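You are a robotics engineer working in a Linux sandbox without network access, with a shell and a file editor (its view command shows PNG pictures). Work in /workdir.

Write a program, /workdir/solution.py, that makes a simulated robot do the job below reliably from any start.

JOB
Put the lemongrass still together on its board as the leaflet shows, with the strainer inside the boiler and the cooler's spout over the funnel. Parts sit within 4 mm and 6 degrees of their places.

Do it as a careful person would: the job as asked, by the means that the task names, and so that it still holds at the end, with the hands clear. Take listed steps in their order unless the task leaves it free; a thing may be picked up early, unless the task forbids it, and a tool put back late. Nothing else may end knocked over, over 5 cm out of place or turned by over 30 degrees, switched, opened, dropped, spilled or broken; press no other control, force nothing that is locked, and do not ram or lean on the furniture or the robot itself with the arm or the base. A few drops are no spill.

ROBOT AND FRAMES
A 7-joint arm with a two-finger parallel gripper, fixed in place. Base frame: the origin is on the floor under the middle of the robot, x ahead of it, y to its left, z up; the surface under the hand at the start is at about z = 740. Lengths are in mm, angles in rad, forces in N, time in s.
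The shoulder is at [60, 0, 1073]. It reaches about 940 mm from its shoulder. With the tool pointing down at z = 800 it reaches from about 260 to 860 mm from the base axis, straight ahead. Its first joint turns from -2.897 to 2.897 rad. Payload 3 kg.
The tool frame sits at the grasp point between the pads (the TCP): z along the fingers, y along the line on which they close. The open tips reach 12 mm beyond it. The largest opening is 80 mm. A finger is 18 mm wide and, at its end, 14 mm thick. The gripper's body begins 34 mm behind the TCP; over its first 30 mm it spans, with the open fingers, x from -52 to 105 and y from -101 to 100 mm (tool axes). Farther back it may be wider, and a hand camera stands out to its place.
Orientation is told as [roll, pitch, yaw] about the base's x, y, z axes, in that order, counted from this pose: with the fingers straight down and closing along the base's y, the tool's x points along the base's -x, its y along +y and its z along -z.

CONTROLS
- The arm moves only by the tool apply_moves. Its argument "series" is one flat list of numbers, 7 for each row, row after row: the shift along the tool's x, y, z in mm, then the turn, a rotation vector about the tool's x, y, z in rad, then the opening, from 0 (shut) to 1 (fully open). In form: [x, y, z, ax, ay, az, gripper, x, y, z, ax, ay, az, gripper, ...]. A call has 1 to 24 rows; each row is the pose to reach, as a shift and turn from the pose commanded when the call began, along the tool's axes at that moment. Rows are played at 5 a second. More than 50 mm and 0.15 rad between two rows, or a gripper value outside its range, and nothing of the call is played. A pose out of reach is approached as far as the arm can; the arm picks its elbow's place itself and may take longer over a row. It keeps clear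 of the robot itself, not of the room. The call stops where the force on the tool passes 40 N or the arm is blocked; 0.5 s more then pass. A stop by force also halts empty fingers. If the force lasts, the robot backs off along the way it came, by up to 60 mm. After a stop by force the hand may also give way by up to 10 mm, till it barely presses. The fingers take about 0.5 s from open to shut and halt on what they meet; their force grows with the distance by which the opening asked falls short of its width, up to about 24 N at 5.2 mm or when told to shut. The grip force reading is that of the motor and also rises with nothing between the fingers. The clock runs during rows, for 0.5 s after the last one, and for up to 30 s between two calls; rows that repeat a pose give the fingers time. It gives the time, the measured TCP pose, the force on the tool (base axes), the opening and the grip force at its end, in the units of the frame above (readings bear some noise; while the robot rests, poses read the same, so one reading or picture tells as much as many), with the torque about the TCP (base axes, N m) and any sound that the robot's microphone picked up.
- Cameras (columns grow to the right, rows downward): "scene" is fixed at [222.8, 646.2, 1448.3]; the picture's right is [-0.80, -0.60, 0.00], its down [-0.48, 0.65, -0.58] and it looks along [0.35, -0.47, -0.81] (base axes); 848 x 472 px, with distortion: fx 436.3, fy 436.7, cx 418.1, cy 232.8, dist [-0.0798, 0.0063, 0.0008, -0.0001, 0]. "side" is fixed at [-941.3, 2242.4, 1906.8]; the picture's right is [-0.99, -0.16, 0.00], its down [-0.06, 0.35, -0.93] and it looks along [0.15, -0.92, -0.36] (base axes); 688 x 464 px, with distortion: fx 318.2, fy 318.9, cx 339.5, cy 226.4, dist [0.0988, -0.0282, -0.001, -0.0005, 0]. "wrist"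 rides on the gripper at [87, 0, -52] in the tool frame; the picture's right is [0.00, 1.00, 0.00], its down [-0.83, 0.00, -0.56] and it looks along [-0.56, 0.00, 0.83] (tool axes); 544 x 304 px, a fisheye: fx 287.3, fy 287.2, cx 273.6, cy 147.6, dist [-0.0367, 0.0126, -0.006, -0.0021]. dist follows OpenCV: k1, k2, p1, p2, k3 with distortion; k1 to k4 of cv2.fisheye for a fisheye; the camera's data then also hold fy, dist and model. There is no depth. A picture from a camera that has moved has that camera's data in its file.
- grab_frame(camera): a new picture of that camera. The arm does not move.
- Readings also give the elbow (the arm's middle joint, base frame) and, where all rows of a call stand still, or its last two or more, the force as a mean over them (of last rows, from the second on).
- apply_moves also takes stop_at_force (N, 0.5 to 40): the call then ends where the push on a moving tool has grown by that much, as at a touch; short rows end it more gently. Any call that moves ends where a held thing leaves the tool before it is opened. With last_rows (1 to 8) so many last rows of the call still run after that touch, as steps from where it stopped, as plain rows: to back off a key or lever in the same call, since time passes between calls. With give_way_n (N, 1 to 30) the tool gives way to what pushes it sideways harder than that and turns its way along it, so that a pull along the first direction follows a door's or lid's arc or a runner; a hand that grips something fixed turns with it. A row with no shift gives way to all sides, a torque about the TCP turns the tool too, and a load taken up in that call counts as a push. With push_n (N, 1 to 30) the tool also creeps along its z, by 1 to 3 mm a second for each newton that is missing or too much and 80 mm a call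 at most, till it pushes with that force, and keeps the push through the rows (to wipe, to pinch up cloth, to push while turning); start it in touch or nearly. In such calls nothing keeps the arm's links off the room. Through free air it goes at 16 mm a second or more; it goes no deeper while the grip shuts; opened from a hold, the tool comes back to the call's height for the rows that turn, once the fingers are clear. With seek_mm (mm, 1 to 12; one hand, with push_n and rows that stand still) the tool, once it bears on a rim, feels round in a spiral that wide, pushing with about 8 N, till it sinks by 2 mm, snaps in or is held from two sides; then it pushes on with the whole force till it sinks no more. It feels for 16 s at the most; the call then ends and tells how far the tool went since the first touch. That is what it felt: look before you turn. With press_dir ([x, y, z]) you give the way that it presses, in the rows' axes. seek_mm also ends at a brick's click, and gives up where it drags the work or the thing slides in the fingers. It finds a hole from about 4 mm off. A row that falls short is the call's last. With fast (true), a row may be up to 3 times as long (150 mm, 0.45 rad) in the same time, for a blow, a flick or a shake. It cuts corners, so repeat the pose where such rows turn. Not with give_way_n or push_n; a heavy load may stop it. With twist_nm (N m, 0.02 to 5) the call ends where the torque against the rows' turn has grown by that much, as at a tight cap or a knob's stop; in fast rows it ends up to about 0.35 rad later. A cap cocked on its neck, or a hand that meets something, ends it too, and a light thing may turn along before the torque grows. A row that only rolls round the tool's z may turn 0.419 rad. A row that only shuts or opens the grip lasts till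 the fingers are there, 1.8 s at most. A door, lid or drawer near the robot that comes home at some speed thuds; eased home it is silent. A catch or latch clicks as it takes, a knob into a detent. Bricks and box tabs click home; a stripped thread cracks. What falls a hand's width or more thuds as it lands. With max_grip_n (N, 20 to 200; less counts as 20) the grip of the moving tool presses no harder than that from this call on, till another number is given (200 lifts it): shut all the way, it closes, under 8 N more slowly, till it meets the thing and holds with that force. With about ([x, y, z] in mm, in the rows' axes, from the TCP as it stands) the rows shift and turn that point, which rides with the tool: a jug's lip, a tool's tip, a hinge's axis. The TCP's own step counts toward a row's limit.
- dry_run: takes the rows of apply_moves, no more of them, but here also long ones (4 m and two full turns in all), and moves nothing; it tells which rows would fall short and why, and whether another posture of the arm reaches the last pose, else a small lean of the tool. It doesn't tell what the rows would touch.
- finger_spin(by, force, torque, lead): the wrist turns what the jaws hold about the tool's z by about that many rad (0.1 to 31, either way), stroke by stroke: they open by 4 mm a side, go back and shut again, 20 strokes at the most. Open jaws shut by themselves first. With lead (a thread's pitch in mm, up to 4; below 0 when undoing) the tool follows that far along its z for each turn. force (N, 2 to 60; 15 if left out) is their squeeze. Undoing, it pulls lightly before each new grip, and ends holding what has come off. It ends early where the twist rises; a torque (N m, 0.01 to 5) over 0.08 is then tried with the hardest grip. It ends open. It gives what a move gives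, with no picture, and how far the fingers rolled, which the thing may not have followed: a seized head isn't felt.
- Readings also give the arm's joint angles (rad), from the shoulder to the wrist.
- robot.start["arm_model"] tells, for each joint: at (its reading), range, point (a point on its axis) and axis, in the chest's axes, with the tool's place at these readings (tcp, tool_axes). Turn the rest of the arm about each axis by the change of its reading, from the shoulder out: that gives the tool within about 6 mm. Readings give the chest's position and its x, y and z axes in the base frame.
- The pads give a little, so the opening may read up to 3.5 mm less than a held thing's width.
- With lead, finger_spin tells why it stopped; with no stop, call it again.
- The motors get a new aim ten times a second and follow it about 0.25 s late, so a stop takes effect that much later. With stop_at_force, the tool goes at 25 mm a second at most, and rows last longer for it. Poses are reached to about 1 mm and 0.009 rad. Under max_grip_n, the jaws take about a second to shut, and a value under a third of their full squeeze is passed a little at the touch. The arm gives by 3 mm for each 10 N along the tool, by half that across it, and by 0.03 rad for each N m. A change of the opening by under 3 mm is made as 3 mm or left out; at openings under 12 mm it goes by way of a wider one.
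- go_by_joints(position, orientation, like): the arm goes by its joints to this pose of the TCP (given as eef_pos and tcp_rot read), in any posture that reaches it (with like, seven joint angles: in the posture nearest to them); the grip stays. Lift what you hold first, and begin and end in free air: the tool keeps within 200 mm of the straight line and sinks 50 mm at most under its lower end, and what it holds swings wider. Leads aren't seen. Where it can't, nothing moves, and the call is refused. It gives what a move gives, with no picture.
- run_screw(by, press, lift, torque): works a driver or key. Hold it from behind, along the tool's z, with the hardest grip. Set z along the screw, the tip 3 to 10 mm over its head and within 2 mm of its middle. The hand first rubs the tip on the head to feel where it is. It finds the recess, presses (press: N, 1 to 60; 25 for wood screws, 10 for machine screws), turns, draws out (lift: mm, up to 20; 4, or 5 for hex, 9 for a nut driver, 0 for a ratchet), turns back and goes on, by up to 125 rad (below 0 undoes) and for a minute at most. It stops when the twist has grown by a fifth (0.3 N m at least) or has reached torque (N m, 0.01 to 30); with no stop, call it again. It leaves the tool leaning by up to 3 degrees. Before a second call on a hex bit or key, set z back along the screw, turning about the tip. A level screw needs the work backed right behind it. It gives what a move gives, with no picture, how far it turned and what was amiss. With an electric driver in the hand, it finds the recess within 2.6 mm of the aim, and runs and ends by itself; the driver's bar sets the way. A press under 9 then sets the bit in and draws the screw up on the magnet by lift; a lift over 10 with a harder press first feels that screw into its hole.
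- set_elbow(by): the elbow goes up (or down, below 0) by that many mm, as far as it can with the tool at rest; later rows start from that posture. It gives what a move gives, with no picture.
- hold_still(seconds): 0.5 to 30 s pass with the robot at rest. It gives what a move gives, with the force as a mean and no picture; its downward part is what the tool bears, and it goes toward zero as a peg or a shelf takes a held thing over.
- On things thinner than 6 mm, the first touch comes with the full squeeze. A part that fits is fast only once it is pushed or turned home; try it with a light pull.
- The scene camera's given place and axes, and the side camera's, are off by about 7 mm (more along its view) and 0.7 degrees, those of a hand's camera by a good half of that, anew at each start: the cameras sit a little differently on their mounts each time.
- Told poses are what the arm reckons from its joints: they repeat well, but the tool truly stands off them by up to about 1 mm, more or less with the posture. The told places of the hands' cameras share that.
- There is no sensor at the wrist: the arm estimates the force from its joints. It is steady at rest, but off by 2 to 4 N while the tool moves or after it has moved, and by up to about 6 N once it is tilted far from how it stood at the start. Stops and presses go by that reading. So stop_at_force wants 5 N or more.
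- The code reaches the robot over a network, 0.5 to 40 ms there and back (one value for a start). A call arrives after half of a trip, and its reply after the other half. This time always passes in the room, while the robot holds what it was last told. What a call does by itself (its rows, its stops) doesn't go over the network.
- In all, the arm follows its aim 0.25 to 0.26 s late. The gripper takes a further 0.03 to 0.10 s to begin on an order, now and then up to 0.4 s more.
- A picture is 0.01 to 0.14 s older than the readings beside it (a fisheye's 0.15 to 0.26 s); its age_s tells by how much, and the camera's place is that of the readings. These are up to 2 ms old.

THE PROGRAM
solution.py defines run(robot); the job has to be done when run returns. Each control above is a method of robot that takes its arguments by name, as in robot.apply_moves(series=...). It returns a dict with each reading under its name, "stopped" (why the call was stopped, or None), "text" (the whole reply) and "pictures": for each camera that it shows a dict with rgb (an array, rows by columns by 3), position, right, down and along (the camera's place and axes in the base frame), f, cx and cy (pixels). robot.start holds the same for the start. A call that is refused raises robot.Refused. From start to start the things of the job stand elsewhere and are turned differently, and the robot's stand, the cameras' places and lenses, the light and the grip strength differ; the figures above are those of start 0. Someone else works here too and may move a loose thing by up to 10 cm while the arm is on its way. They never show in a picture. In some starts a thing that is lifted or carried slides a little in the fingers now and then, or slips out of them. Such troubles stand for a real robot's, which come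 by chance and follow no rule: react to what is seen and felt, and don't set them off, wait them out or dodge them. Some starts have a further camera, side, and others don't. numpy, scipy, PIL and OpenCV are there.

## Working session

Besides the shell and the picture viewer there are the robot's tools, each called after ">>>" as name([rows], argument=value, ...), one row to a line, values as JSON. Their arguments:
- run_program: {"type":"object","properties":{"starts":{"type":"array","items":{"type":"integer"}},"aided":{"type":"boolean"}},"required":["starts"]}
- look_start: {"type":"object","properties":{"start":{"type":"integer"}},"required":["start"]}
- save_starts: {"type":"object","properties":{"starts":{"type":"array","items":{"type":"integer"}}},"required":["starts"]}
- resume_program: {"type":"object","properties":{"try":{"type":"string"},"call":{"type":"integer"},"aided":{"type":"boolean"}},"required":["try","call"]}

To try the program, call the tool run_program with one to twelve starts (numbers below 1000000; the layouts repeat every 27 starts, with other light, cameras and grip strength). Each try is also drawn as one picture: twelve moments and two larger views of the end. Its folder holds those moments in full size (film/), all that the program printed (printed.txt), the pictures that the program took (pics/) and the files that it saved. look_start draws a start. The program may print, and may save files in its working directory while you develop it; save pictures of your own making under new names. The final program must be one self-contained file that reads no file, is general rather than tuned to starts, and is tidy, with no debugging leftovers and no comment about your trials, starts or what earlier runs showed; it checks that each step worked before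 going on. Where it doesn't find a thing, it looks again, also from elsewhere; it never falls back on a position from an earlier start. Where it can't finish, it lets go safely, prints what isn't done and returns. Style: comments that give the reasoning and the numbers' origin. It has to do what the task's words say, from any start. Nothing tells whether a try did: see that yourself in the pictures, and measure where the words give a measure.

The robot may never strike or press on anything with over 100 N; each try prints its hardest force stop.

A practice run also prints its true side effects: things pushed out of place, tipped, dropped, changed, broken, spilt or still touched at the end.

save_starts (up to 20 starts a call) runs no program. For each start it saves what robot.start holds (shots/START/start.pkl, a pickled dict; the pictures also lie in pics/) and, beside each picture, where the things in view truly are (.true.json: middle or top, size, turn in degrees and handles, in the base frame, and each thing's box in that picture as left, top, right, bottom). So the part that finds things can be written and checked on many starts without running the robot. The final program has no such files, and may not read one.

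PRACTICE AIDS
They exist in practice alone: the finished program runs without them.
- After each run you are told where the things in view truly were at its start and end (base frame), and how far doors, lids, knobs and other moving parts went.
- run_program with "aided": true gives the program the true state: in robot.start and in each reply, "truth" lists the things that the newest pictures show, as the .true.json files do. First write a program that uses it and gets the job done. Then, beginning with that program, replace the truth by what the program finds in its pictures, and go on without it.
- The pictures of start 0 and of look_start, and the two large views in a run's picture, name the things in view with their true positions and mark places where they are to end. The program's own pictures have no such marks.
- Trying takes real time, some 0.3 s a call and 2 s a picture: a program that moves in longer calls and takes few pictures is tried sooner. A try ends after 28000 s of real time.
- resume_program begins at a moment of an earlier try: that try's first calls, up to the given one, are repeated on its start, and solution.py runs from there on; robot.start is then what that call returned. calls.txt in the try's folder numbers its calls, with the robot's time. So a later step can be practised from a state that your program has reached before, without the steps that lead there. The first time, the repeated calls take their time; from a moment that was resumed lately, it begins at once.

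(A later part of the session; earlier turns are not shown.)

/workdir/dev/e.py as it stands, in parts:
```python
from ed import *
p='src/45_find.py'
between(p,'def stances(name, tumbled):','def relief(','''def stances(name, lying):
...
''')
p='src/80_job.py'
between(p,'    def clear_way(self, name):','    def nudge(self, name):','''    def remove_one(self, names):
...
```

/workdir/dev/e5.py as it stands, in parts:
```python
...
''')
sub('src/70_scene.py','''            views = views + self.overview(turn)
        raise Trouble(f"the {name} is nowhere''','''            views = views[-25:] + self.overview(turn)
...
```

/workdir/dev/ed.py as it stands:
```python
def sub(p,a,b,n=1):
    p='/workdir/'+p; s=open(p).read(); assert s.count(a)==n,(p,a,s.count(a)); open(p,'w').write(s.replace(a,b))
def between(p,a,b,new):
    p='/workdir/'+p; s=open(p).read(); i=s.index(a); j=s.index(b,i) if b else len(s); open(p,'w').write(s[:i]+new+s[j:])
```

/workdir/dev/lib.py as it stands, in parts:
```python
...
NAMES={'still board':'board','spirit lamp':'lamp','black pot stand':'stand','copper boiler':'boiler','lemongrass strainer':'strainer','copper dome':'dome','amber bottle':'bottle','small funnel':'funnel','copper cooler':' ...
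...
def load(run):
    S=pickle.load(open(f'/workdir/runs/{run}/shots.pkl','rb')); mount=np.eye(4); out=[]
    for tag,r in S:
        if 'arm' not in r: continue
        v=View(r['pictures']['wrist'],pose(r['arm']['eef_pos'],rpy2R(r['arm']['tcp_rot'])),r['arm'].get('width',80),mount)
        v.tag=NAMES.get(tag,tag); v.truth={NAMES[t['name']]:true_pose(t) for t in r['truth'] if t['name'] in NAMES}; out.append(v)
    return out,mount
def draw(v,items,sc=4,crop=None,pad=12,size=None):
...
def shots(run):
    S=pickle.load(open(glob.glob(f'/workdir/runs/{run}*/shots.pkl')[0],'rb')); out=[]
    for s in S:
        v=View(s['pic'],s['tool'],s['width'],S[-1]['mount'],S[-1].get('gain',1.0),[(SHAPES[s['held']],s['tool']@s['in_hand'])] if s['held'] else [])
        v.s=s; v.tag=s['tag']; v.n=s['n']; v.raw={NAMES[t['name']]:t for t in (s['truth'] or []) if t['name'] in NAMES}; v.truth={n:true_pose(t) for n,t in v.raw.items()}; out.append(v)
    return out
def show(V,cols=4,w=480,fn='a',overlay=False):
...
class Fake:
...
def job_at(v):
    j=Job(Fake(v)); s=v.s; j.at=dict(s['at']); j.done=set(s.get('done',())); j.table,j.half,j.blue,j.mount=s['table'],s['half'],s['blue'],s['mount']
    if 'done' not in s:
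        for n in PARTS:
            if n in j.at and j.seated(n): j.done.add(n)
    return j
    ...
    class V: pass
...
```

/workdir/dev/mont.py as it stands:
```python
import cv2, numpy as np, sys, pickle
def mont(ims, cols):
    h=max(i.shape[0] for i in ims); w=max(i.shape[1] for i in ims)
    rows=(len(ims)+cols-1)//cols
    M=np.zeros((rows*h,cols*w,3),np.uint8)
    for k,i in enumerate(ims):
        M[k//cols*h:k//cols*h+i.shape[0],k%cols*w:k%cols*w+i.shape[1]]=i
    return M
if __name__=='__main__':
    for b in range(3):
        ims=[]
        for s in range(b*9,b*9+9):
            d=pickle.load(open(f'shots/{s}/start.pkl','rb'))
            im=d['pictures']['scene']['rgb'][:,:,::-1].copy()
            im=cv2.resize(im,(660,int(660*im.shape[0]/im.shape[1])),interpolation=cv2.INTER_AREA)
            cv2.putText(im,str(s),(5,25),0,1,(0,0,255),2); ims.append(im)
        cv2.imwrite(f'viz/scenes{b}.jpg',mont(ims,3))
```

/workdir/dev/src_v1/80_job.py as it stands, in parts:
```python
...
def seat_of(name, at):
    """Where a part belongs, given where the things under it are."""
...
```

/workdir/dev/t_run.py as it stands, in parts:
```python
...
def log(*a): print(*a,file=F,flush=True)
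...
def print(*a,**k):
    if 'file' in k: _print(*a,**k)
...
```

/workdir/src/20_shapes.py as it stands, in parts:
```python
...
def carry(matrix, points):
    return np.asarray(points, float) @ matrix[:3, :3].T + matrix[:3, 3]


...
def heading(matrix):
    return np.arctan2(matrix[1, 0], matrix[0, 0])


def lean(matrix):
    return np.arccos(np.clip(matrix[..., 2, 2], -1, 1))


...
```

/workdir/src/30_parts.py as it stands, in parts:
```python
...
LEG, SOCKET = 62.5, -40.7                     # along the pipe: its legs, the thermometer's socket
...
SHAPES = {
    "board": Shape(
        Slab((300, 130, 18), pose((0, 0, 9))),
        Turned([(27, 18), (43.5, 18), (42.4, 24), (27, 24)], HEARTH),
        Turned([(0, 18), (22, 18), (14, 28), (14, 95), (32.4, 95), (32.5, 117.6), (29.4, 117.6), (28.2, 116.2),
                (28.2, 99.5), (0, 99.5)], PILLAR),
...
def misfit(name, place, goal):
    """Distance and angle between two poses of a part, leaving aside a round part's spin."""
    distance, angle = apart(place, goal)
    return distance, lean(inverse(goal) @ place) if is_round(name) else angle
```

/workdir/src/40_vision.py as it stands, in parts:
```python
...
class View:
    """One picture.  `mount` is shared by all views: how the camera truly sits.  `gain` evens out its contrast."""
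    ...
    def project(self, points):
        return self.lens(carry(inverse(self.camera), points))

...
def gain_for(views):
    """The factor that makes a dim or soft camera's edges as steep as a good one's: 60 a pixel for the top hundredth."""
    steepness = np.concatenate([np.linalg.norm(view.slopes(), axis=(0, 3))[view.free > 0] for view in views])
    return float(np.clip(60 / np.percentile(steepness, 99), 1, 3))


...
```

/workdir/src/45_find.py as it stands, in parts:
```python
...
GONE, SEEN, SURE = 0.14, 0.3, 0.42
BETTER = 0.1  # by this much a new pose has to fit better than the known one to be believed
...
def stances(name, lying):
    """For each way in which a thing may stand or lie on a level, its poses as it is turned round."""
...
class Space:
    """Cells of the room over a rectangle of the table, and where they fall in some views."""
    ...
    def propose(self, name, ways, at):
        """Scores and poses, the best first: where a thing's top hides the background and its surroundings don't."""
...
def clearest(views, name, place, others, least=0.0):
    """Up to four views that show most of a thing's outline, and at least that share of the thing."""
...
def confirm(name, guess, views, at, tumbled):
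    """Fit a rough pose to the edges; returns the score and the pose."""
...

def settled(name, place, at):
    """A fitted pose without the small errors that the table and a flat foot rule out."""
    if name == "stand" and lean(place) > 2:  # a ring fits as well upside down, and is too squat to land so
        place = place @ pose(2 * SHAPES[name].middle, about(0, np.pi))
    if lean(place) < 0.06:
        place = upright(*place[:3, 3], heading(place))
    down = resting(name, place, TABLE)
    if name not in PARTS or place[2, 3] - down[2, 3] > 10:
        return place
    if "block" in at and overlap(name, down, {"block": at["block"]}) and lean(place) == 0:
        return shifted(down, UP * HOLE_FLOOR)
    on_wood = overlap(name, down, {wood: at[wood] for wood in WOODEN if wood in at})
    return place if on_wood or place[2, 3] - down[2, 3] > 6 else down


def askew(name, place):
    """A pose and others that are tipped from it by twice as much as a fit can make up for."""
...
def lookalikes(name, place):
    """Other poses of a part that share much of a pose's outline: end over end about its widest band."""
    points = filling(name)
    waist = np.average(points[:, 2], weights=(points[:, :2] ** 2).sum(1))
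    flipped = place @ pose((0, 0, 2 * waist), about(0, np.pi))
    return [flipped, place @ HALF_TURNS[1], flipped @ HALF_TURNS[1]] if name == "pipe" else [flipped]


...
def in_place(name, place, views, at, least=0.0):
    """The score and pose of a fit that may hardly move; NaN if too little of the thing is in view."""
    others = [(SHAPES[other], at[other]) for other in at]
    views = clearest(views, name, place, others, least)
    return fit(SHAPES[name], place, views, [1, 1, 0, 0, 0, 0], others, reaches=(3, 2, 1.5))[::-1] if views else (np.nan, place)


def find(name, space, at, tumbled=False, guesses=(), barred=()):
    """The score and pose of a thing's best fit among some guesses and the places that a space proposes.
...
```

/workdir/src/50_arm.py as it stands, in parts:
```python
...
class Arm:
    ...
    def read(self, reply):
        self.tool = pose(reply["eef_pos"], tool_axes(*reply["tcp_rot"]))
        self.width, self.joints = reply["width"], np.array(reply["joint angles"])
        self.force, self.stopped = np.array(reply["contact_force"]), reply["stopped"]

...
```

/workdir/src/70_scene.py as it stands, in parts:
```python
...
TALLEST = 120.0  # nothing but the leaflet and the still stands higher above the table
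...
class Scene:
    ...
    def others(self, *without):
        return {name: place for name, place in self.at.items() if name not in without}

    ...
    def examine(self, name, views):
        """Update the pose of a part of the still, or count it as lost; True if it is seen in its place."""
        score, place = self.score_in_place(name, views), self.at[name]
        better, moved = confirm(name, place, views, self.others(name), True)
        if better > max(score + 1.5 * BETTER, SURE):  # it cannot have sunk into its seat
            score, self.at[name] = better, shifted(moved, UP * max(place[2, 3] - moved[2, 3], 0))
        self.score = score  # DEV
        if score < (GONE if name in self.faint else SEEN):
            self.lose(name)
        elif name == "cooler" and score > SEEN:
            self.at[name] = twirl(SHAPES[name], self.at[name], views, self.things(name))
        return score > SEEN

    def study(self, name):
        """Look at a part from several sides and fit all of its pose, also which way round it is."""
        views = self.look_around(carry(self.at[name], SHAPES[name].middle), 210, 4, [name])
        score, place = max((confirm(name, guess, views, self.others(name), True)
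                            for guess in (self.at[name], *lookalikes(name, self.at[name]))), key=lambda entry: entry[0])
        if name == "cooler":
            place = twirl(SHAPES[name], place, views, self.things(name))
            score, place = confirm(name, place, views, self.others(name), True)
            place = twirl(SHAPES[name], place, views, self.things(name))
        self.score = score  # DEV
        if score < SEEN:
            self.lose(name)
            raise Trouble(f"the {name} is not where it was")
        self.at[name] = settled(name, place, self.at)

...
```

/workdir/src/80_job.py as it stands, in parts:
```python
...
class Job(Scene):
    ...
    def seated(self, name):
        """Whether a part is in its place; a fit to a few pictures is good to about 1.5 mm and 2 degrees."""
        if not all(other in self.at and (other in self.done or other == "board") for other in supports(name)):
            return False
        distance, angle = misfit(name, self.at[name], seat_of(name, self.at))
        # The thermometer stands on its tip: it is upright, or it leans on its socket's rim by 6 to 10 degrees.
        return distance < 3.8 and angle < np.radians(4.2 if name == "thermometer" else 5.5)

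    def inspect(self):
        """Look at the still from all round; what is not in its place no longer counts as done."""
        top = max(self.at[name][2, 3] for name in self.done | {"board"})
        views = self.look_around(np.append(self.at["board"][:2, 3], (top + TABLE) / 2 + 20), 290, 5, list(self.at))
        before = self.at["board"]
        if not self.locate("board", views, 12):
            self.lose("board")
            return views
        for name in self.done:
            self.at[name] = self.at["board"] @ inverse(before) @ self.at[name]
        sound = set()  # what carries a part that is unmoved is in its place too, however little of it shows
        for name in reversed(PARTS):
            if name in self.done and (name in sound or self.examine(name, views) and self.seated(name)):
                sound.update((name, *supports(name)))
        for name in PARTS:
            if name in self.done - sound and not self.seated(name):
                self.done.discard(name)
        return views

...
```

View /workdir/viz/a.jpg

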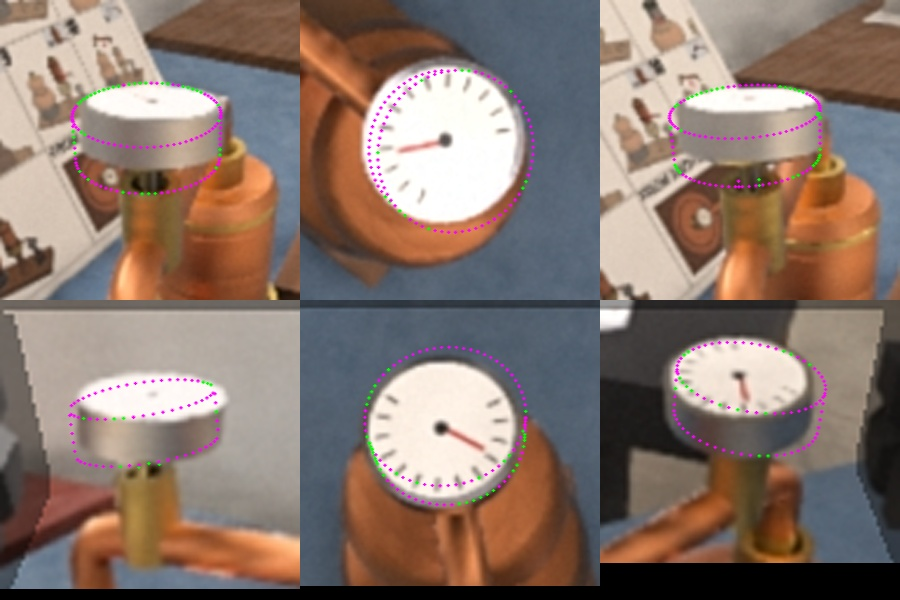

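```bash
cd /workdir/dev && cat > mk_insp.py <<'E'
from lib import *
E=[]
for f in sorted(glob.glob('/workdir/runs/0[23]*/shots.pkl')):
    run=f.split('/')[-2]
    if run<'022': continue
    S=pickle.load(open(f,'rb'))
    if 'gain' not in S[0]:
        g=gain_for([View(s['pic'],s['tool'],s['width'],np.eye(4)) for s in S[:6]])
        for s in S: s['gain']=g
    for i,s in enumerate(S):
        if s['tag']=='inspect' and S[i-1]['tag']!='inspect' and i+4<len(S) and 'thermometer' in s['done']:
            G=S[i:i+5]; raw={NAMES[t['name']]:t for q in G for t in q['truth'] or [] if t['name'] in NAMES}
            if 'thermometer' in raw: E.append(dict(run=run,G=G,raw=raw,rel=S[i-1]))
print(len(E),[e['raw']['thermometer']['tilt'] for e in E]); pickle.dump(E,open('insp.pkl','wb'))
E
python3 mk_insp.py; cat > t_th.py <<'E'
from lib import *
E=pickle.load(open('insp.pkl','rb')); n='thermometer'; out=[]
for k,e in enumerate(E):
    if k%2!=int(sys.argv[1]): continue
    s=e['G'][0]; V=[View(q['pic'],q['tool'],q['width'],s['mount'],s['gain']) for q in e['G']]
    at=s['at']; p=at[n]; others={o:q for o,q in at.items() if o!=n}
    s0=in_place(n,p,V,others,0.6)[0]; s1,q1=confirm(n,p,V,others,True)
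    s2,q2=max((confirm(n,g,V,others,True) for g in askew(n,p)),key=lambda x:x[0])
    out.append((e['raw'][n]['tilt'],round(float(s0),2),round(float(s1),2),round(float(np.degrees(lean(q1))),1),round(float(s2),2),round(float(np.degrees(lean(q2))),1),e['run']))
pickle.dump(out,open(f'th{sys.argv[1]}.pkl','wb'))
E
(python3 t_th.py 0 & python3 t_th.py 1; wait); python3 - <<'E'
import pickle,numpy as np
R=sorted(pickle.load(open('/workdir/dev/th0.pkl','rb'))+pickle.load(open('/workdir/dev/th1.pkl','rb')))
U=[r for r in R if r[0]<2]; A=np.array([r[1:6] for r in U]); print(len(U),np.percentile(A,[0,5,50,95,100],axis=0).round(2), np.percentile(A[:,3]-A[:,0],[50,90,100]))
for r in R:
    if r[0]>=2 or r[1]<0.55 or r[5]>2.5: print(*r)
E
```

```text
65 [0, 0, 0, 0, 0, 0, 0, 180, 0, 0, 0, 0, 0, 0, 0, 0, 0, 0, 0, 0, 0, 0, 0, 0, 0, 0, 0, 0, 0, 0, 0, 0, 0, 0, 0, 0, 0, 0, 0, 0, 0, 0, 0, 0, 0, 0, 0, 0, 0, 0, 0, 0, 9, 0, 0, 0, 0, 0, 0, 0, 0, 0, 0, 0, 10]
62 [[0.28 0.53 0.1  0.54 0.1 ]
 [0.34 0.58 0.4  0.58 0.3 ]
 [0.56 0.74 1.4  0.74 1.4 ]
 [0.67 0.84 3.36 0.84 3.89]
 [0.75 0.86 4.5  0.87 6.6 ]] [0.19 0.32 0.52]
0 0.28 0.78 2.0 0.8 1.6 037_start80
0 0.33 0.72 0.7 0.73 0.5 029_start55
0 0.34 0.65 0.9 0.68 1.4 022_start14
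0 0.34 0.65 1.4 0.65 1.4 023_start17
0 0.35 0.63 0.8 0.66 0.7 033_start41
0 0.36 0.61 0.6 0.62 0.6 028_start42
0 0.37 0.85 0.1 0.85 0.1 037_start76
0 0.38 0.65 1.9 0.66 2.1 026_start25
0 0.38 0.78 0.4 0.78 0.4 033_start58
0 0.4 0.54 4.5 0.54 4.5 037_start71
0 0.4 0.59 0.4 0.6 0.8 022_start12
0 0.4 0.81 0.4 0.81 0.3 034_start78
0 0.41 0.59 1.2 0.59 1.2 036_start82
0 0.42 0.7 0.9 0.72 0.7 025_start22
0 0.43 0.63 1.1 0.63 0.7 028_start44
0 0.43 0.64 0.2 0.68 1.8 033_start65
0 0.43 0.68 0.5 0.68 0.5 029_start49
0 0.44 0.58 2.2 0.64 6.6 028_start45
0 0.47 0.55 3.4 0.58 6.5 033_start61
0 0.47 0.6 0.9 0.6 0.9 029_start56
0 0.47 0.79 1.2 0.79 1.2 027_start30
0 0.48 0.65 0.8 0.65 0.8 029_start51
0 0.5 0.82 0.9 0.82 0.9 026_start20
0 0.51 0.66 2.2 0.66 2.2 037_start68
0 0.52 0.74 2.3 0.77 1.0 037_start75
0 0.53 0.74 0.6 0.74 0.9 022_start13
0 0.53 0.79 0.8 0.8 0.4 025_start26
0 0.54 0.68 1.1 0.68 1.1 033_start62
0 0.54 0.79 0.9 0.81 1.3 022_start11
0 0.55 0.78 2.7 0.79 2.6 023_start16
0 0.58 0.53 1.6 0.58 2.8 029_start54
0 0.62 0.67 2.7 0.68 2.6 033_start57
0 0.62 0.72 4.2 0.77 3.9 025_start18
0 0.64 0.72 2.5 0.73 2.6 025_start15
0 0.66 0.67 2.4 0.72 3.3 022_start7
0 0.67 0.72 4.3 0.74 3.7 029_start50
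9 0.38 0.81 8.1 0.81 8.1 037_start68
10 0.33 0.49 5.6 0.59 10.5 037_start81
180 0.21 0.26 2.8 0.27 11.7 023_start15
```

```bash
cd /workdir/dev && sed -i "s/ and 'thermometer' in s\['done'\]:/ and 'pipe' in s['done']:/; s/if 'thermometer' in raw: /if 'thermometer' in raw and raw['thermometer']['centre'][2]>975: /" mk_insp.py && python3 mk_insp.py | cut -c1-400; cat > t_th.py <<'E'
from lib import *
E=pickle.load(open('insp.pkl','rb')); n='thermometer'; out=[]
for k,e in enumerate(E):
    if k%2!=int(sys.argv[1]): continue
    s=e['G'][0]; V=[View(q['pic'],q['tool'],q['width'],s['mount'],s['gain']) for q in e['G']]
    at=s['at']; p=at.get(n,s['lost'].get(n)); others={o:q for o,q in at.items() if o!=n}
    s0=in_place(n,p,V,others,0.6)[0]; s1,q1=confirm(n,p,V,others,False)
    s1,q1=max([(s1,q1),confirm(n,q1,V,others,False)],key=lambda x:x[0])
    s2,q2=max((confirm(n,g,V,others,True) for g in askew(n,p)),key=lambda x:x[0])
    pp=in_place('pipe',at['pipe'],V,{o:q for o,q in others.items() if o!='pipe'})[1]
    off=np.linalg.norm((carry(q2,(0,0,27))-carry(pp,(SOCKET,0,58)))[:2])
    out.append((e['raw'][n]['tilt'],round(float(s0),2),round(float(s1),2),round(float(s2),2),round(float(np.degrees(lean(q2))),1),round(float(off),1),e['run']))
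pickle.dump(out,open(f'th{sys.argv[1]}.pkl','wb'))
E
(python3 t_th.py 0 & python3 t_th.py 1; wait); python3 - <<'E'
import pickle,numpy as np
R=sorted(pickle.load(open('/workdir/dev/th0.pkl','rb'))+pickle.load(open('/workdir/dev/th1.pkl','rb')))
U=[r for r in R if r[0]<2]; A=np.array([r[1:6] for r in U]); print(len(U),np.percentile(A,[0,5,50,95,100],axis=0).round(2), np.percentile(A[:,2]-A[:,1],[50,90,100]))
for r in R:
    if r[0]>=2 or r[3]-r[2]>0.05 or r[4]>3 or r[5]>1.8: print(*r)
E
```

```text
71 [0, 0, 0, 0, 0, 0, 0, 0, 0, 0, 0, 0, 0, 0, 0, 9, 0, 0, 0, 0, 0, 9, 0, 0, 0, 0, 0, 10, 0, 0, 0, 0, 0, 0, 10, 0, 10, 0, 0, 0, 0, 0, 0, 0, 0, 0, 0, 0, 0, 0, 0, 9, 0, 0, 0, 0, 0, 0, 9, 0, 0, 0, 0, 0, 0, 0, 0, 0, 0, 0, 10]
63 [[0.28 0.46 0.54 0.1  0.2 ]
 [0.34 0.59 0.58 0.31 0.3 ]
 [0.56 0.73 0.74 1.4  0.7 ]
 [0.68 0.83 0.84 3.88 1.3 ]
 [0.75 0.85 0.87 6.6  2.4 ]] [0.02 0.05 0.12]
0 0.38 0.61 0.66 2.1 1.1 026_start25
0 0.4 0.6 0.54 4.5 0.3 037_start71
0 0.44 0.59 0.64 6.6 1.0 028_start45
0 0.47 0.46 0.58 6.5 1.2 033_start61
0 0.55 0.78 0.84 1.1 1.3 029_start52
0 0.56 0.74 0.82 2.5 0.8 028_start46
0 0.59 0.73 0.79 2.3 0.6 036_start67
0 0.62 0.72 0.77 3.9 0.9 025_start18
0 0.66 0.77 0.72 3.3 0.7 022_start7
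0 0.67 0.69 0.74 3.7 0.5 029_start50
0 0.68 0.76 0.83 1.4 1.2 028_start48
0 0.75 0.79 0.83 2.0 2.4 026_start18
9 0.18 0.51 0.66 7.6 4.1 028_start40
9 0.38 0.43 0.81 8.1 4.0 037_start68
9 0.41 0.49 0.82 9.3 4.2 026_start18
9 0.49 0.51 0.66 6.8 4.7 033_start66
10 0.33 0.47 0.59 10.5 4.6 037_start81
10 0.36 0.34 0.6 10.5 3.8 029_start53
10 0.41 0.5 0.77 10.4 3.9 028_start47
10 0.45 0.6 0.74 10.1 4.0 029_start52
```

```bash
cd /workdir/dev && python3 - <<'E'
from ed import *
p='src/70_scene.py'
sub(p,'''        better, moved = confirm(name, place, views, self.others(name), True)
        if better > max(score + 1.5 * BETTER, SURE):  # it cannot have sunk into its seat
''','''        # The thermometer tips so easily that it does not get the benefit of the doubt.
        guesses, margin = (askew(name, place), 0) if name == "thermometer" else ([place], 1.5 * BETTER)
        better, moved = best_fit(name, guesses, views, self.others(name))
        if better > max(score + margin, SURE):  # it cannot have sunk into its seat
''')
sub(p,'''        score, place = max((confirm(name, guess, views, self.others(name), True)
                            for guess in (self.at[name], *lookalikes(name, self.at[name]))), key=lambda entry: entry[0])
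''','''        score, place = best_fit(name, (self.at[name], *lookalikes(name, self.at[name])), views, self.others(name))
''')
sub('src/45_find.py','def settled(name, place, at):','''def best_fit(name, guesses, views, at):
    return max((confirm(name, guess, views, at, True) for guess in guesses), key=lambda entry: entry[0])


def settled(name, place, at):''')
p='src/80_job.py'
between(p,'        distance, angle = misfit(name, self.at[name], seat_of(name, self.at))\n        # The thermo','    def inspect(self):','''        place, seat = self.at[name], seat_of(name, self.at)
        distance, angle = misfit(name, place, seat)
        if name == "thermometer":
            # It stands upright on its tip, or leans on its socket's rim by 6 to 10 degrees.  Its dial is
            # then 4 mm aside instead of 1 mm at most, and that shows more surely than the angle.
            aside = np.linalg.norm((carry(place, (0, 0, 27)) - seat[:3, 3])[:2])
            self.aside = aside  # DEV
            return distance < 5 and aside + 0.3 * np.degrees(angle) < 4.5
        return distance < 3.8 and angle < np.radians(5.5)

''')
E
cat > t_th.py <<'E'
from lib import *
E=pickle.load(open('insp.pkl','rb')); n='thermometer'; out=[]
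for k,e in enumerate(E):
    if k%2!=int(sys.argv[1]): continue
    s=e['G'][0]; V=[View(q['pic'],q['tool'],q['width'],s['mount'],s['gain']) for q in e['G']]
    V[0].s=s; j=job_at(V[0]); j.at[n]=j.at.get(n,s['lost'].get(n)); j.done.add(n); j.look_around=lambda *a:V; j.aside=-1
    j.inspect(); q=j.at.get(n); d,a=misfit(n,q,seat_of(n,j.at)) if q is not None and 'pipe' in j.at else (-1,0)
    out.append((e['raw'][n]['tilt'],n in j.done,len(j.done),round(float(d),1),round(float(np.degrees(a)),1),round(float(j.aside),1),e['run']))
pickle.dump(out,open(f'th{sys.argv[1]}.pkl','wb'))
E
(python3 t_th.py 0 & python3 t_th.py 1; wait); cat > t_th2.py <<'E'
import pickle,numpy as np
R=sorted(pickle.load(open('/workdir/dev/th0.pkl','rb'))+pickle.load(open('/workdir/dev/th1.pkl','rb')))
U=[r for r in R if r[0]<2]; A=np.array([r[3:6] for r in U]); print(len(U),np.percentile(A,[0,5,50,95,100],axis=0).round(2))
for r in R:
    if r[0]>=2 or r[2]<10 or r[5]+0.3*r[4]>2.8: print(*r,round(r[5]+0.3*r[4],1))
E
python3 t_th2.py
```

```text
63 [[0.6  0.1  0.1 ]
 [1.1  0.31 0.3 ]
 [1.7  1.3  0.9 ]
 [3.07 5.07 1.7 ]
 [4.8  6.8  2.5 ]]
0 True 10 3.1 2.0 2.5 026_start18 3.1
0 True 10 4.6 6.8 1.8 033_start61 3.8
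0 True 10 4.8 6.7 1.3 028_start45 3.3
9 False 9 1.1 9.3 3.7 026_start18 6.5
9 False 9 1.5 8.2 3.6 037_start68 6.1
9 False 9 1.9 6.7 4.6 033_start66 6.6
9 False 9 2.4 7.8 4.2 028_start40 6.5
10 False 9 1.5 10.4 4.4 028_start47 7.5
10 False 9 1.7 10.6 4.5 037_start81 7.7
10 False 9 2.1 10.7 4.4 029_start52 7.6
10 False 9 2.3 10.8 4.0 029_start53 7.2
```

```bash
cd /workdir/dev && python3 - <<'E'
from ed import *
sub('src/80_job.py','return distance < 5 and aside + 0.3 * np.degrees(angle) < 4.5','return distance < 6 and aside + 0.3 * np.degrees(angle) < 5')
sub('src/80_job.py','            self.aside = aside  # DEV\n','')
E
cat > t_tip.py <<'E'
import glob,re,numpy as np
R=[]
for f in sorted(glob.glob('/workdir/runs/0[23]*/log.txt')):
    run=f.split('/')[-2]
    if run<'022': continue
    L=open(f).read().split('\n')
    for i,l in enumerate(L):
        if not l.startswith('thermometer call'): continue
        m=re.search(r'lean (\d+) pitch (\d+) width (\d+)',l); F=hand=low=None; k=0
        for q in L[i+1:i+60]:
            if 'aside' in q or re.match(r'\w+ call',q) or 'TROUBLE' in q: break
            if 'force F' in q: F=re.search(r'F (\[.*?\])',q).group(1)
            if '   hand' in q: hand=re.search(r'(err|mid).*tilt \S+',q); hand=hand and hand.group(0)
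            if 'locate' in q and 'pipe' in q: pe=re.search(r'err \((\S+) (\S+)',q)
            if '   lower' in q: low=float(q.split()[1]); k+=1
            if low is not None and 'locate' in q and 'thermometer' in q:
                t=re.search(r'tilt \d+/(\d+)',q); 
                if t and hand:
                    e=re.search(r'err \((\S+) (\S+)',hand); d=np.array([float(e.group(i))-float(pe.group(i)) for i in (1,2)]) if e and pe else np.array([9,9])
                    R.append((int(t.group(1)),run[:3]+run[9:],*m.groups(),k,low,F,hand.split()[-1],np.round(d,1)))
                break
for r in sorted(R,key=lambda r:-r[0]):
    if r[0]>3: print(*r)
U=[r for r in R if r[0]<=3]; print(len(U))
for r in U[::3]: print(*r)
E
python3 t_tip.py | cut -c1-100
```

```text
180 02315 0 0 36 6 -1.4 [0.8, -1.3, -0.5] 0/2 [9 9]
10 02847 0 0 36 1 0.1 [1.5, -0.1, 1.2] 1/1 [ 1.3 -0.4]
10 02952 0 0 36 1 0.1 [1.3, 0.0, -0.1] 0/1 [ 1.2 -1. ]
10 02953 10 10 36 1 -0.3 [-0.9, -1.1, 0.4] 0/1 [-0.7  0.9]
10 03781 30 30 36 3 -0.1 [1.0, -1.1, 2.2] 0/0 [ 3.7 -0.9]
9 02618 0 0 36 1 0.4 [0.0, 0.0, 2.3] 0/0 [0.5 0.9]
9 02840 20 20 36 2 -0.0 [1.0, -1.2, 1.7] 0/2 [-0.2  2.5]
9 03366 0 0 36 1 -0.0 [0.2, -0.8, 1.9] 0/1 [1.6 1.9]
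9 03768 20 20 36 1 -0.2 [-0.4, -1.5, -1.4] 0/0 [1.9 2. ]
62
0 0220 30 30 36 1 0.1 [-2.0, 2.4, -1.3] 0/0 [ 0.1 -1.2]
0 02213 20 20 36 1 -0.3 [0.2, 0.9, 0.2] 1/0 [ 1.8 -1.6]
0 0227 0 0 36 1 -0.2 [-0.1, 0.0, 1.0] 0/0 [ 0.2 -0.1]
0 02515 0 0 36 1 -0.1 [0.0, -1.4, 0.0] 0/1 [ 0.8 -1.2]
0 02522 0 0 36 1 0.6 [-0.9, -1.6, 0.9] 0/0 [ 1.  -0.1]
0 02618 2 10 36 1 -0.2 [0.8, 2.0, 0.6] 0/1 [0.9 2.3]
0 0269 0 0 36 1 -0.1 [-2.0, 1.1, 2.9] 1/0 [-0.1  2.1]
0 02842 0 0 36 1 -0.5 [0.7, 0.1, 0.6] 0/0 [ 1.5 -0.4]
0 02846 0 0 36 1 -0.2 [0.9, -0.1, 0.0] 0/0 [0.2 1. ]
0 02943 0 0 36 1 0.4 [1.6, 1.1, 0.9] 0/1 [ 0.9 -0.1]
0 02951 30 30 36 1 -1.0 [1.4, -1.3, 1.7] 1/0 [ 0.  -0.3]
0 02954 30 30 36 1 0.2 [1.6, -0.1, 3.3] 0/0 [ 0.  -0.1]
0 03341 20 20 36 1 0.0 [2.4, -0.3, 2.1] 0/0 [0.9 1.2]
0 03359 0 0 36 1 -0.1 [-0.3, -0.8, 0.7] 0/0 [ 1.8 -1.7]
0 03362 0 0 36 1 0.5 [2.3, -0.6, 2.4] 0/0 [1.9 0.7]
0 03365 0 0 36 1 -0.0 [-0.4, -0.5, 1.4] 0/0 [ 1.6 -1.6]
0 03478 28 80 36 1 1.3 [-3.8, 2.3, 0.4] 0/1 [ 0.4 -0.8]
1 03768 8 0 36 1 1.1 [0.2, -0.9, 0.3] 0/3 [-1.5  1.1]
0 03771 10 10 36 1 -0.2 [0.3, 0.2, 1.3] 0/0 [0.2 0.8]
0 03775 20 20 36 1 -0.4 [-2.1, 1.1, 1.6] 0/0 [ 0.3 -2.3]
0 03779 0 0 36 1 0.3 [0.0, 1.9, 0.5] 0/0 [ 1.4 -1.2]
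```

```bash
cd /workdir/dev && cat > t_x.py <<'E'
from lib import *
V=shots('037_start80'); n='strainer'
W=[v for v in V if v.n<=97]; s=W[-1].s; at=s['at']; m=s['mount']
for v in W: v.mount=m
T=[v.truth[n] for v in W if n in v.truth][0]; print(T[:3,3],len(W),list(at),m[:3,3], V[-1].s['mount'][:3,3])
sp=Space(W,s['blue'],s['table'],s['half'],TALLEST)
P=list(itertools.islice(sp.propose(n,stances(n,False),at),8)); print([(round(float(a),2),np.round(p[:2,3]).tolist()) for a,p in P])
print('conf',confirm(n,T,W,at,False)[0], find(n,sp,at)[0])
oth=[(SHAPES[o],q) for o,q in at.items()]; ims=[]
for v in clearest(W,n,T,oth):
    c=v.project(carry(T,(0,0,22))); r=30
    crop=[max(0,int(c[0]-r)),max(0,int(c[1]-r)),min(544,int(c[0]+r)),min(304,int(c[1]+r))]
    ims.append(draw(v,[(SHAPES[n],T,oth)],crop=crop,size=300))
cv2.imwrite('/workdir/viz/a.jpg',mont(ims,4))
E
python3 t_x.py
```

```text
[416. 717. 740.] 35 ['board', 'leaflet', 'block', 'boiler', 'dome', 'stand', 'cooler', 'lamp', 'bottle', 'funnel', 'thermometer', 'pipe'] [ 3.28296831 -0.52478301  2.69678326] [ 3.49442741 -0.12456135  3.56131766]
[(0.43, [656.0, 350.0]), (0.39, [515.0, 852.0]), (0.39, [691.0, 329.0]), (0.37, [932.0, -46.0]), (0.37, [893.0, -85.0]), (0.35, [1013.0, 367.0]), (0.35, [408.0, 965.0]), (0.35, [850.0, -128.0])]
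conf 0.0 0.20430961Traceback (most recent call last):
  File "/workdir/dev/t_x.py", line 14, in <module>
    cv2.imwrite('/workdir/viz/a.jpg',mont(ims,4))
                                     ~~~~^^^^^^^
  File "/workdir/dev/mont.py", line 3, in mont
    h=max(i.shape[0] for i in ims); w=max(i.shape[1] for i in ims)
ValueError: max() iterable argument is empty
```

View /workdir/viz/a.jpg

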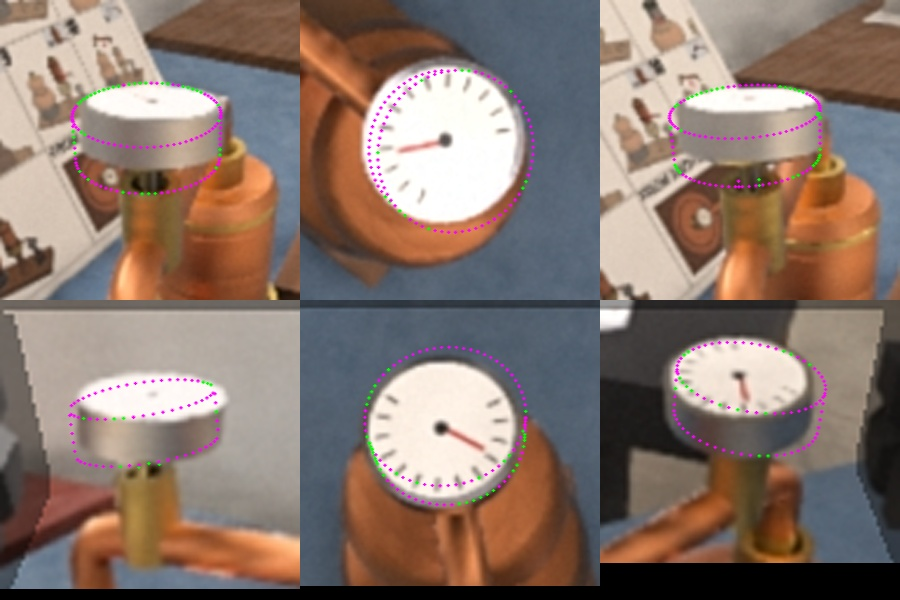

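```bash
cd /workdir/dev && cat > t_x.py <<'E'
from lib import *
V=shots('037_start80'); n='strainer'
W=[v for v in V if v.n<=97]; s=W[-1].s; at=s['at']; m=s['mount']
for v in W: v.mount=m
for o in 'leaflet','block': print(o,np.round(at[o][:3,3]),np.degrees(heading(at[o])),np.round(V[-1].s['at'][o][:3,3]),np.degrees(heading(V[-1].s['at'][o])))
print(s['table'][:3,3],s['half'],np.degrees(heading(s['table'])),V[-1].s['table'][:3,3],V[-1].s['half'])
W1=W[:15]
print(confirm('leaflet',at['leaflet'],W1,{'board':at['board']},False)[0],confirm('leaflet',V[-1].s['at']['leaflet'],W1,{'board':at['board']},False)[0])
sp=Space(W1,s['blue'],s['table'],s['half'],TALLEST)
for a,p in itertools.islice(sp.propose('leaflet',stances('leaflet',False),{'board':at['board']}),8):
    sc,q=confirm('leaflet',p,W1,{'board':at['board']},False); print(round(float(a),2),np.round(p[:2,3]),round(np.degrees(heading(p))),'->',round(float(sc),2),np.round(q[:2,3]),round(np.degrees(heading(q))))
for v in W: v.s=dict(v.s,at={'leaflet':at['leaflet']})
show([W[k] for k in (0,1,2,7,8,9)],3,420,overlay=True)
E
python3 t_x.py
```

```text
leaflet [549. 578. 740.] -41.66985712530864 [615. 519. 740.] -41.638516399292726
block [728. 111. 740.] 132.37479660578114 [727. 112. 740.] 132.42576322499235
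[537.50012207 394.99996948 740.        ] [599.27294922 348.25009155] -45.00000000000002 [537.50006104 394.99990845 740.        ] [599.27294922 348.25006104]
0.38137826 0.63043076
0.72 [606. 512.] -45 -> 0.28 [622. 522.] -44
0.66 [638. 474.] -45 -> 0.19 [654. 492.] -45
0.54 [560. 474.] -21 -> 0.08 [570. 471.] -21
0.53 [525. 587.] -45 -> 0.18 [543. 584.] -43
0.53 [617. 452.] -21 -> 0.1 [606. 470.] -21
0.52 [723. 417.] -27 -> 0.13 [749. 428.] -27
0.52 [490. 551.] -87 -> 0.12 [488. 527.] -87
0.51 [490. 608.] -99 -> 0.15 [499. 621.] -99
```

View /workdir/viz/a.jpg

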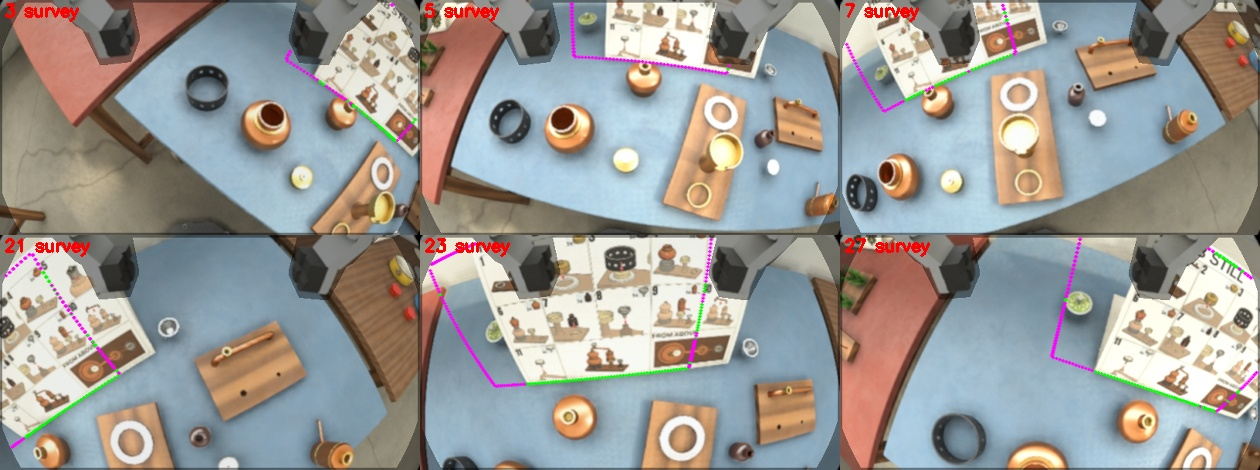

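```bash
cd /workdir/dev && cat t_surv.py; cat t_leaf.py | head -30; ls -la surveys.pkl; grep -h "^survey" ../runs/03[3-7]*/log.txt | grep -o "leaf err[^)]*) yaw [-0-9.]*" | head -40 | tr '\n' ';'
```

```text
"""Replay the survey offline on recorded pictures, also with a displaced camera."""
from lib import *
import time
rng=np.random.default_rng(int(sys.argv[2]))
for r in sorted(glob.glob(f'/workdir/runs/{sys.argv[1]}/shots.pkl')):
    name=r.split('/')[-2]; V=shots(name); S=[v for v in V if v.tag=='survey']; T={}; final=V[-1].s['mount'].copy()
    for v in S: T.update(v.truth)
    a=rng.uniform(0,7); off=pose((9*np.cos(a),9*np.sin(a),rng.choice([-9,9])),turn(unit(rng.normal(size=3))*np.radians(1.0)))
    j=Job(Fake(S[0])); W=[]; t=time.time()
    for v in S:
        w=View(v.s['pic'],v.tool,80,j.mount); w.told=w.told@final@inverse(off); W.append(w)
    it=iter(W)
    def take(k):
        out=[next(it) for _ in range(k)]
        for w in out: w.gain=j.gain
        return out
    j.arm.slide_to=lambda *a:None; j.sweep=lambda b,*a:take(len(b)); j.look_around=lambda t,d,c,s=():take(c)
    try: j.survey(); ok='ok'
    except StopIteration: ok='more: '+' '.join(set(SHAPES)-set(j.at))
    print(name[9:],ok,'mount %.1f'%apart(j.mount,off)[0],' '.join('%s %.1f/%.1f'%(n[:4],misfit(n,j.at[n],T[n])[0],np.degrees(misfit(n,j.at[n],T[n])[1])) for n in j.at if n in T and (misfit(n,j.at[n],T[n])[0]>2.5 or n=='leaflet')),'%.0fs'%(time.time()-t),flush=True)
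from lib import *
for r in sorted(glob.glob(f'/workdir/runs/{sys.argv[1]}/shots.pkl')):
    name=r.split('/')[-2]; V=shots(name); S=[v for v in V if v.tag=='survey']; T={}
    for v in S: T.update(v.truth)
    v=next(v for v in V if v.tag!='survey'); at=v.s['at']; S=S[-15:]
    if 'leaflet' not in T: continue
    def e(p): d=inverse(T['leaflet'])@p; return '(%.0f %.0f %.1f)'%(*d[:2,3],np.degrees(heading(d)))
    oth={n:at[n] for n in at if n!='leaflet'}
    m=np.eye(4); W=[View(v.s['pic'],v.tool,v.s['width'],m,v.gain) for v in S[:11]]; s0=confirm('leaflet',at['leaflet'],W,{},False)[0]
    sc,p=confirm('leaflet',at['leaflet'],S,oth,False); st,pt=confirm('leaflet',T['leaflet'],S,oth,False)
    print(name[9:],'%.2f'%s0,e(at['leaflet']),'refit %.2f'%sc,e(p),'from truth %.2f'%st,e(pt),flush=True)
-rw-r--r-- 1 agent agent 104360176 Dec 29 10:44 surveys.pkl
leaf err (2.6 2.3 -0.0) yaw -0.2;leaf err (2.7 1.0 -0.0) yaw -0.4;leaf err (3.4 3.8 -0.0) yaw -0.3;leaf err (2.0 2.0 -0.0) yaw 0.6;leaf err (2.8 3.4 -0.0) yaw -0.3;leaf err (2.5 5.0 -0.0) yaw 0.0;leaf err (2.0 1.9 -0.0) yaw -0.0;leaf err (2.2 3.1 -0.0) yaw -0.4;leaf err (0.3 3.8 -0.0) yaw 0.1;leaf err (1.4 2.6 -0.0) yaw -0.1;leaf err (4.7 3.0 -0.0) yaw 0.2;leaf err (-125.2 154.7 0.0) yaw -47.7;leaf err (0.3 4.1 -0.0) yaw 0.2;leaf err (-125.4 157.7 0.0) yaw -47.6;leaf err (3.6 0.7 -0.0) yaw -0.3;leaf err (3.2 3.0 -0.0) yaw 0.4;leaf err (2.0 3.0 -0.0) yaw -0.0;leaf err (3.6 3.1 -0.0) yaw 0.1;leaf err (2.8 1.5 -0.0) yaw -0.3;leaf err (2.2 1.5 -0.0) yaw 0.4;leaf err (3.5 -0.3 -0.0) yaw -0.8;leaf err (6.3 0.6 -0.0) yaw -0.0;leaf err (3.2 2.1 -0.0) yaw 0.3;leaf err (2.0 1.7 -0.0) yaw -0.3;
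```

```bash
cd /workdir/dev && cat > t_x.py <<'E'
from lib import *
V=shots('036_start82'); W=[v for v in V if v.tag=='survey']; s=next(v for v in V if v.tag!='survey').s; at=s['at']
T=[v.truth['leaflet'] for v in W if 'leaflet' in v.truth][0]
print(len(W),s['table'][:3,3],s['half'],np.degrees(heading(s['table'])),T[:3,3],np.degrees(heading(T)))
W1=W[:15]; B={'board':at['board']}
print(confirm('leaflet',at['leaflet'],W1,B,False)[0],confirm('leaflet',T,W1,B,False)[0])
sp=Space(W1,s['blue'],s['table'],s['half'],TALLEST)
for a,p in itertools.islice(sp.propose('leaflet',stances('leaflet',False),B),8):
    sc,q=confirm('leaflet',p,W1,B,False); print(round(float(a),2),np.round(p[:2,3]),round(np.degrees(heading(p))),'->',round(float(sc),2),np.round(q[:2,3]),round(np.degrees(heading(q))))
for v in W: v.s=dict(v.s,at={'leaflet':at['leaflet']})
show([W[k] for k in (0,1,2,7,8,9)],3,420,overlay=True)
E
python3 t_x.py
```

```text
15 [672.68200684 312.02331543 740.        ] [594.56298828 340.45153809] -45.473506927490256 [804. 518. 740.] -42.0
0.26398432 0.7117438
0.48 [858.  87.] -81 -> 0.11 [860. 100.] -81
0.47 [686. 598.] -111 -> 0.12 [680. 607.] -111
0.46 [498. 953.] -33 -> 0.03 [484. 928.] -34
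0.46 [696. 615.] -111 -> 0.14 [696. 605.] -111
0.44 [621. 520.] -63 -> 0.13 [614. 529.] -64
0.44 [632. 517.] -45 -> 0.13 [617. 528.] -45
0.44 [693. 661.] -93 -> 0.13 [676. 680.] -92
0.44 [803. 201.] -63 -> 0.11 [805. 198.] -63
```

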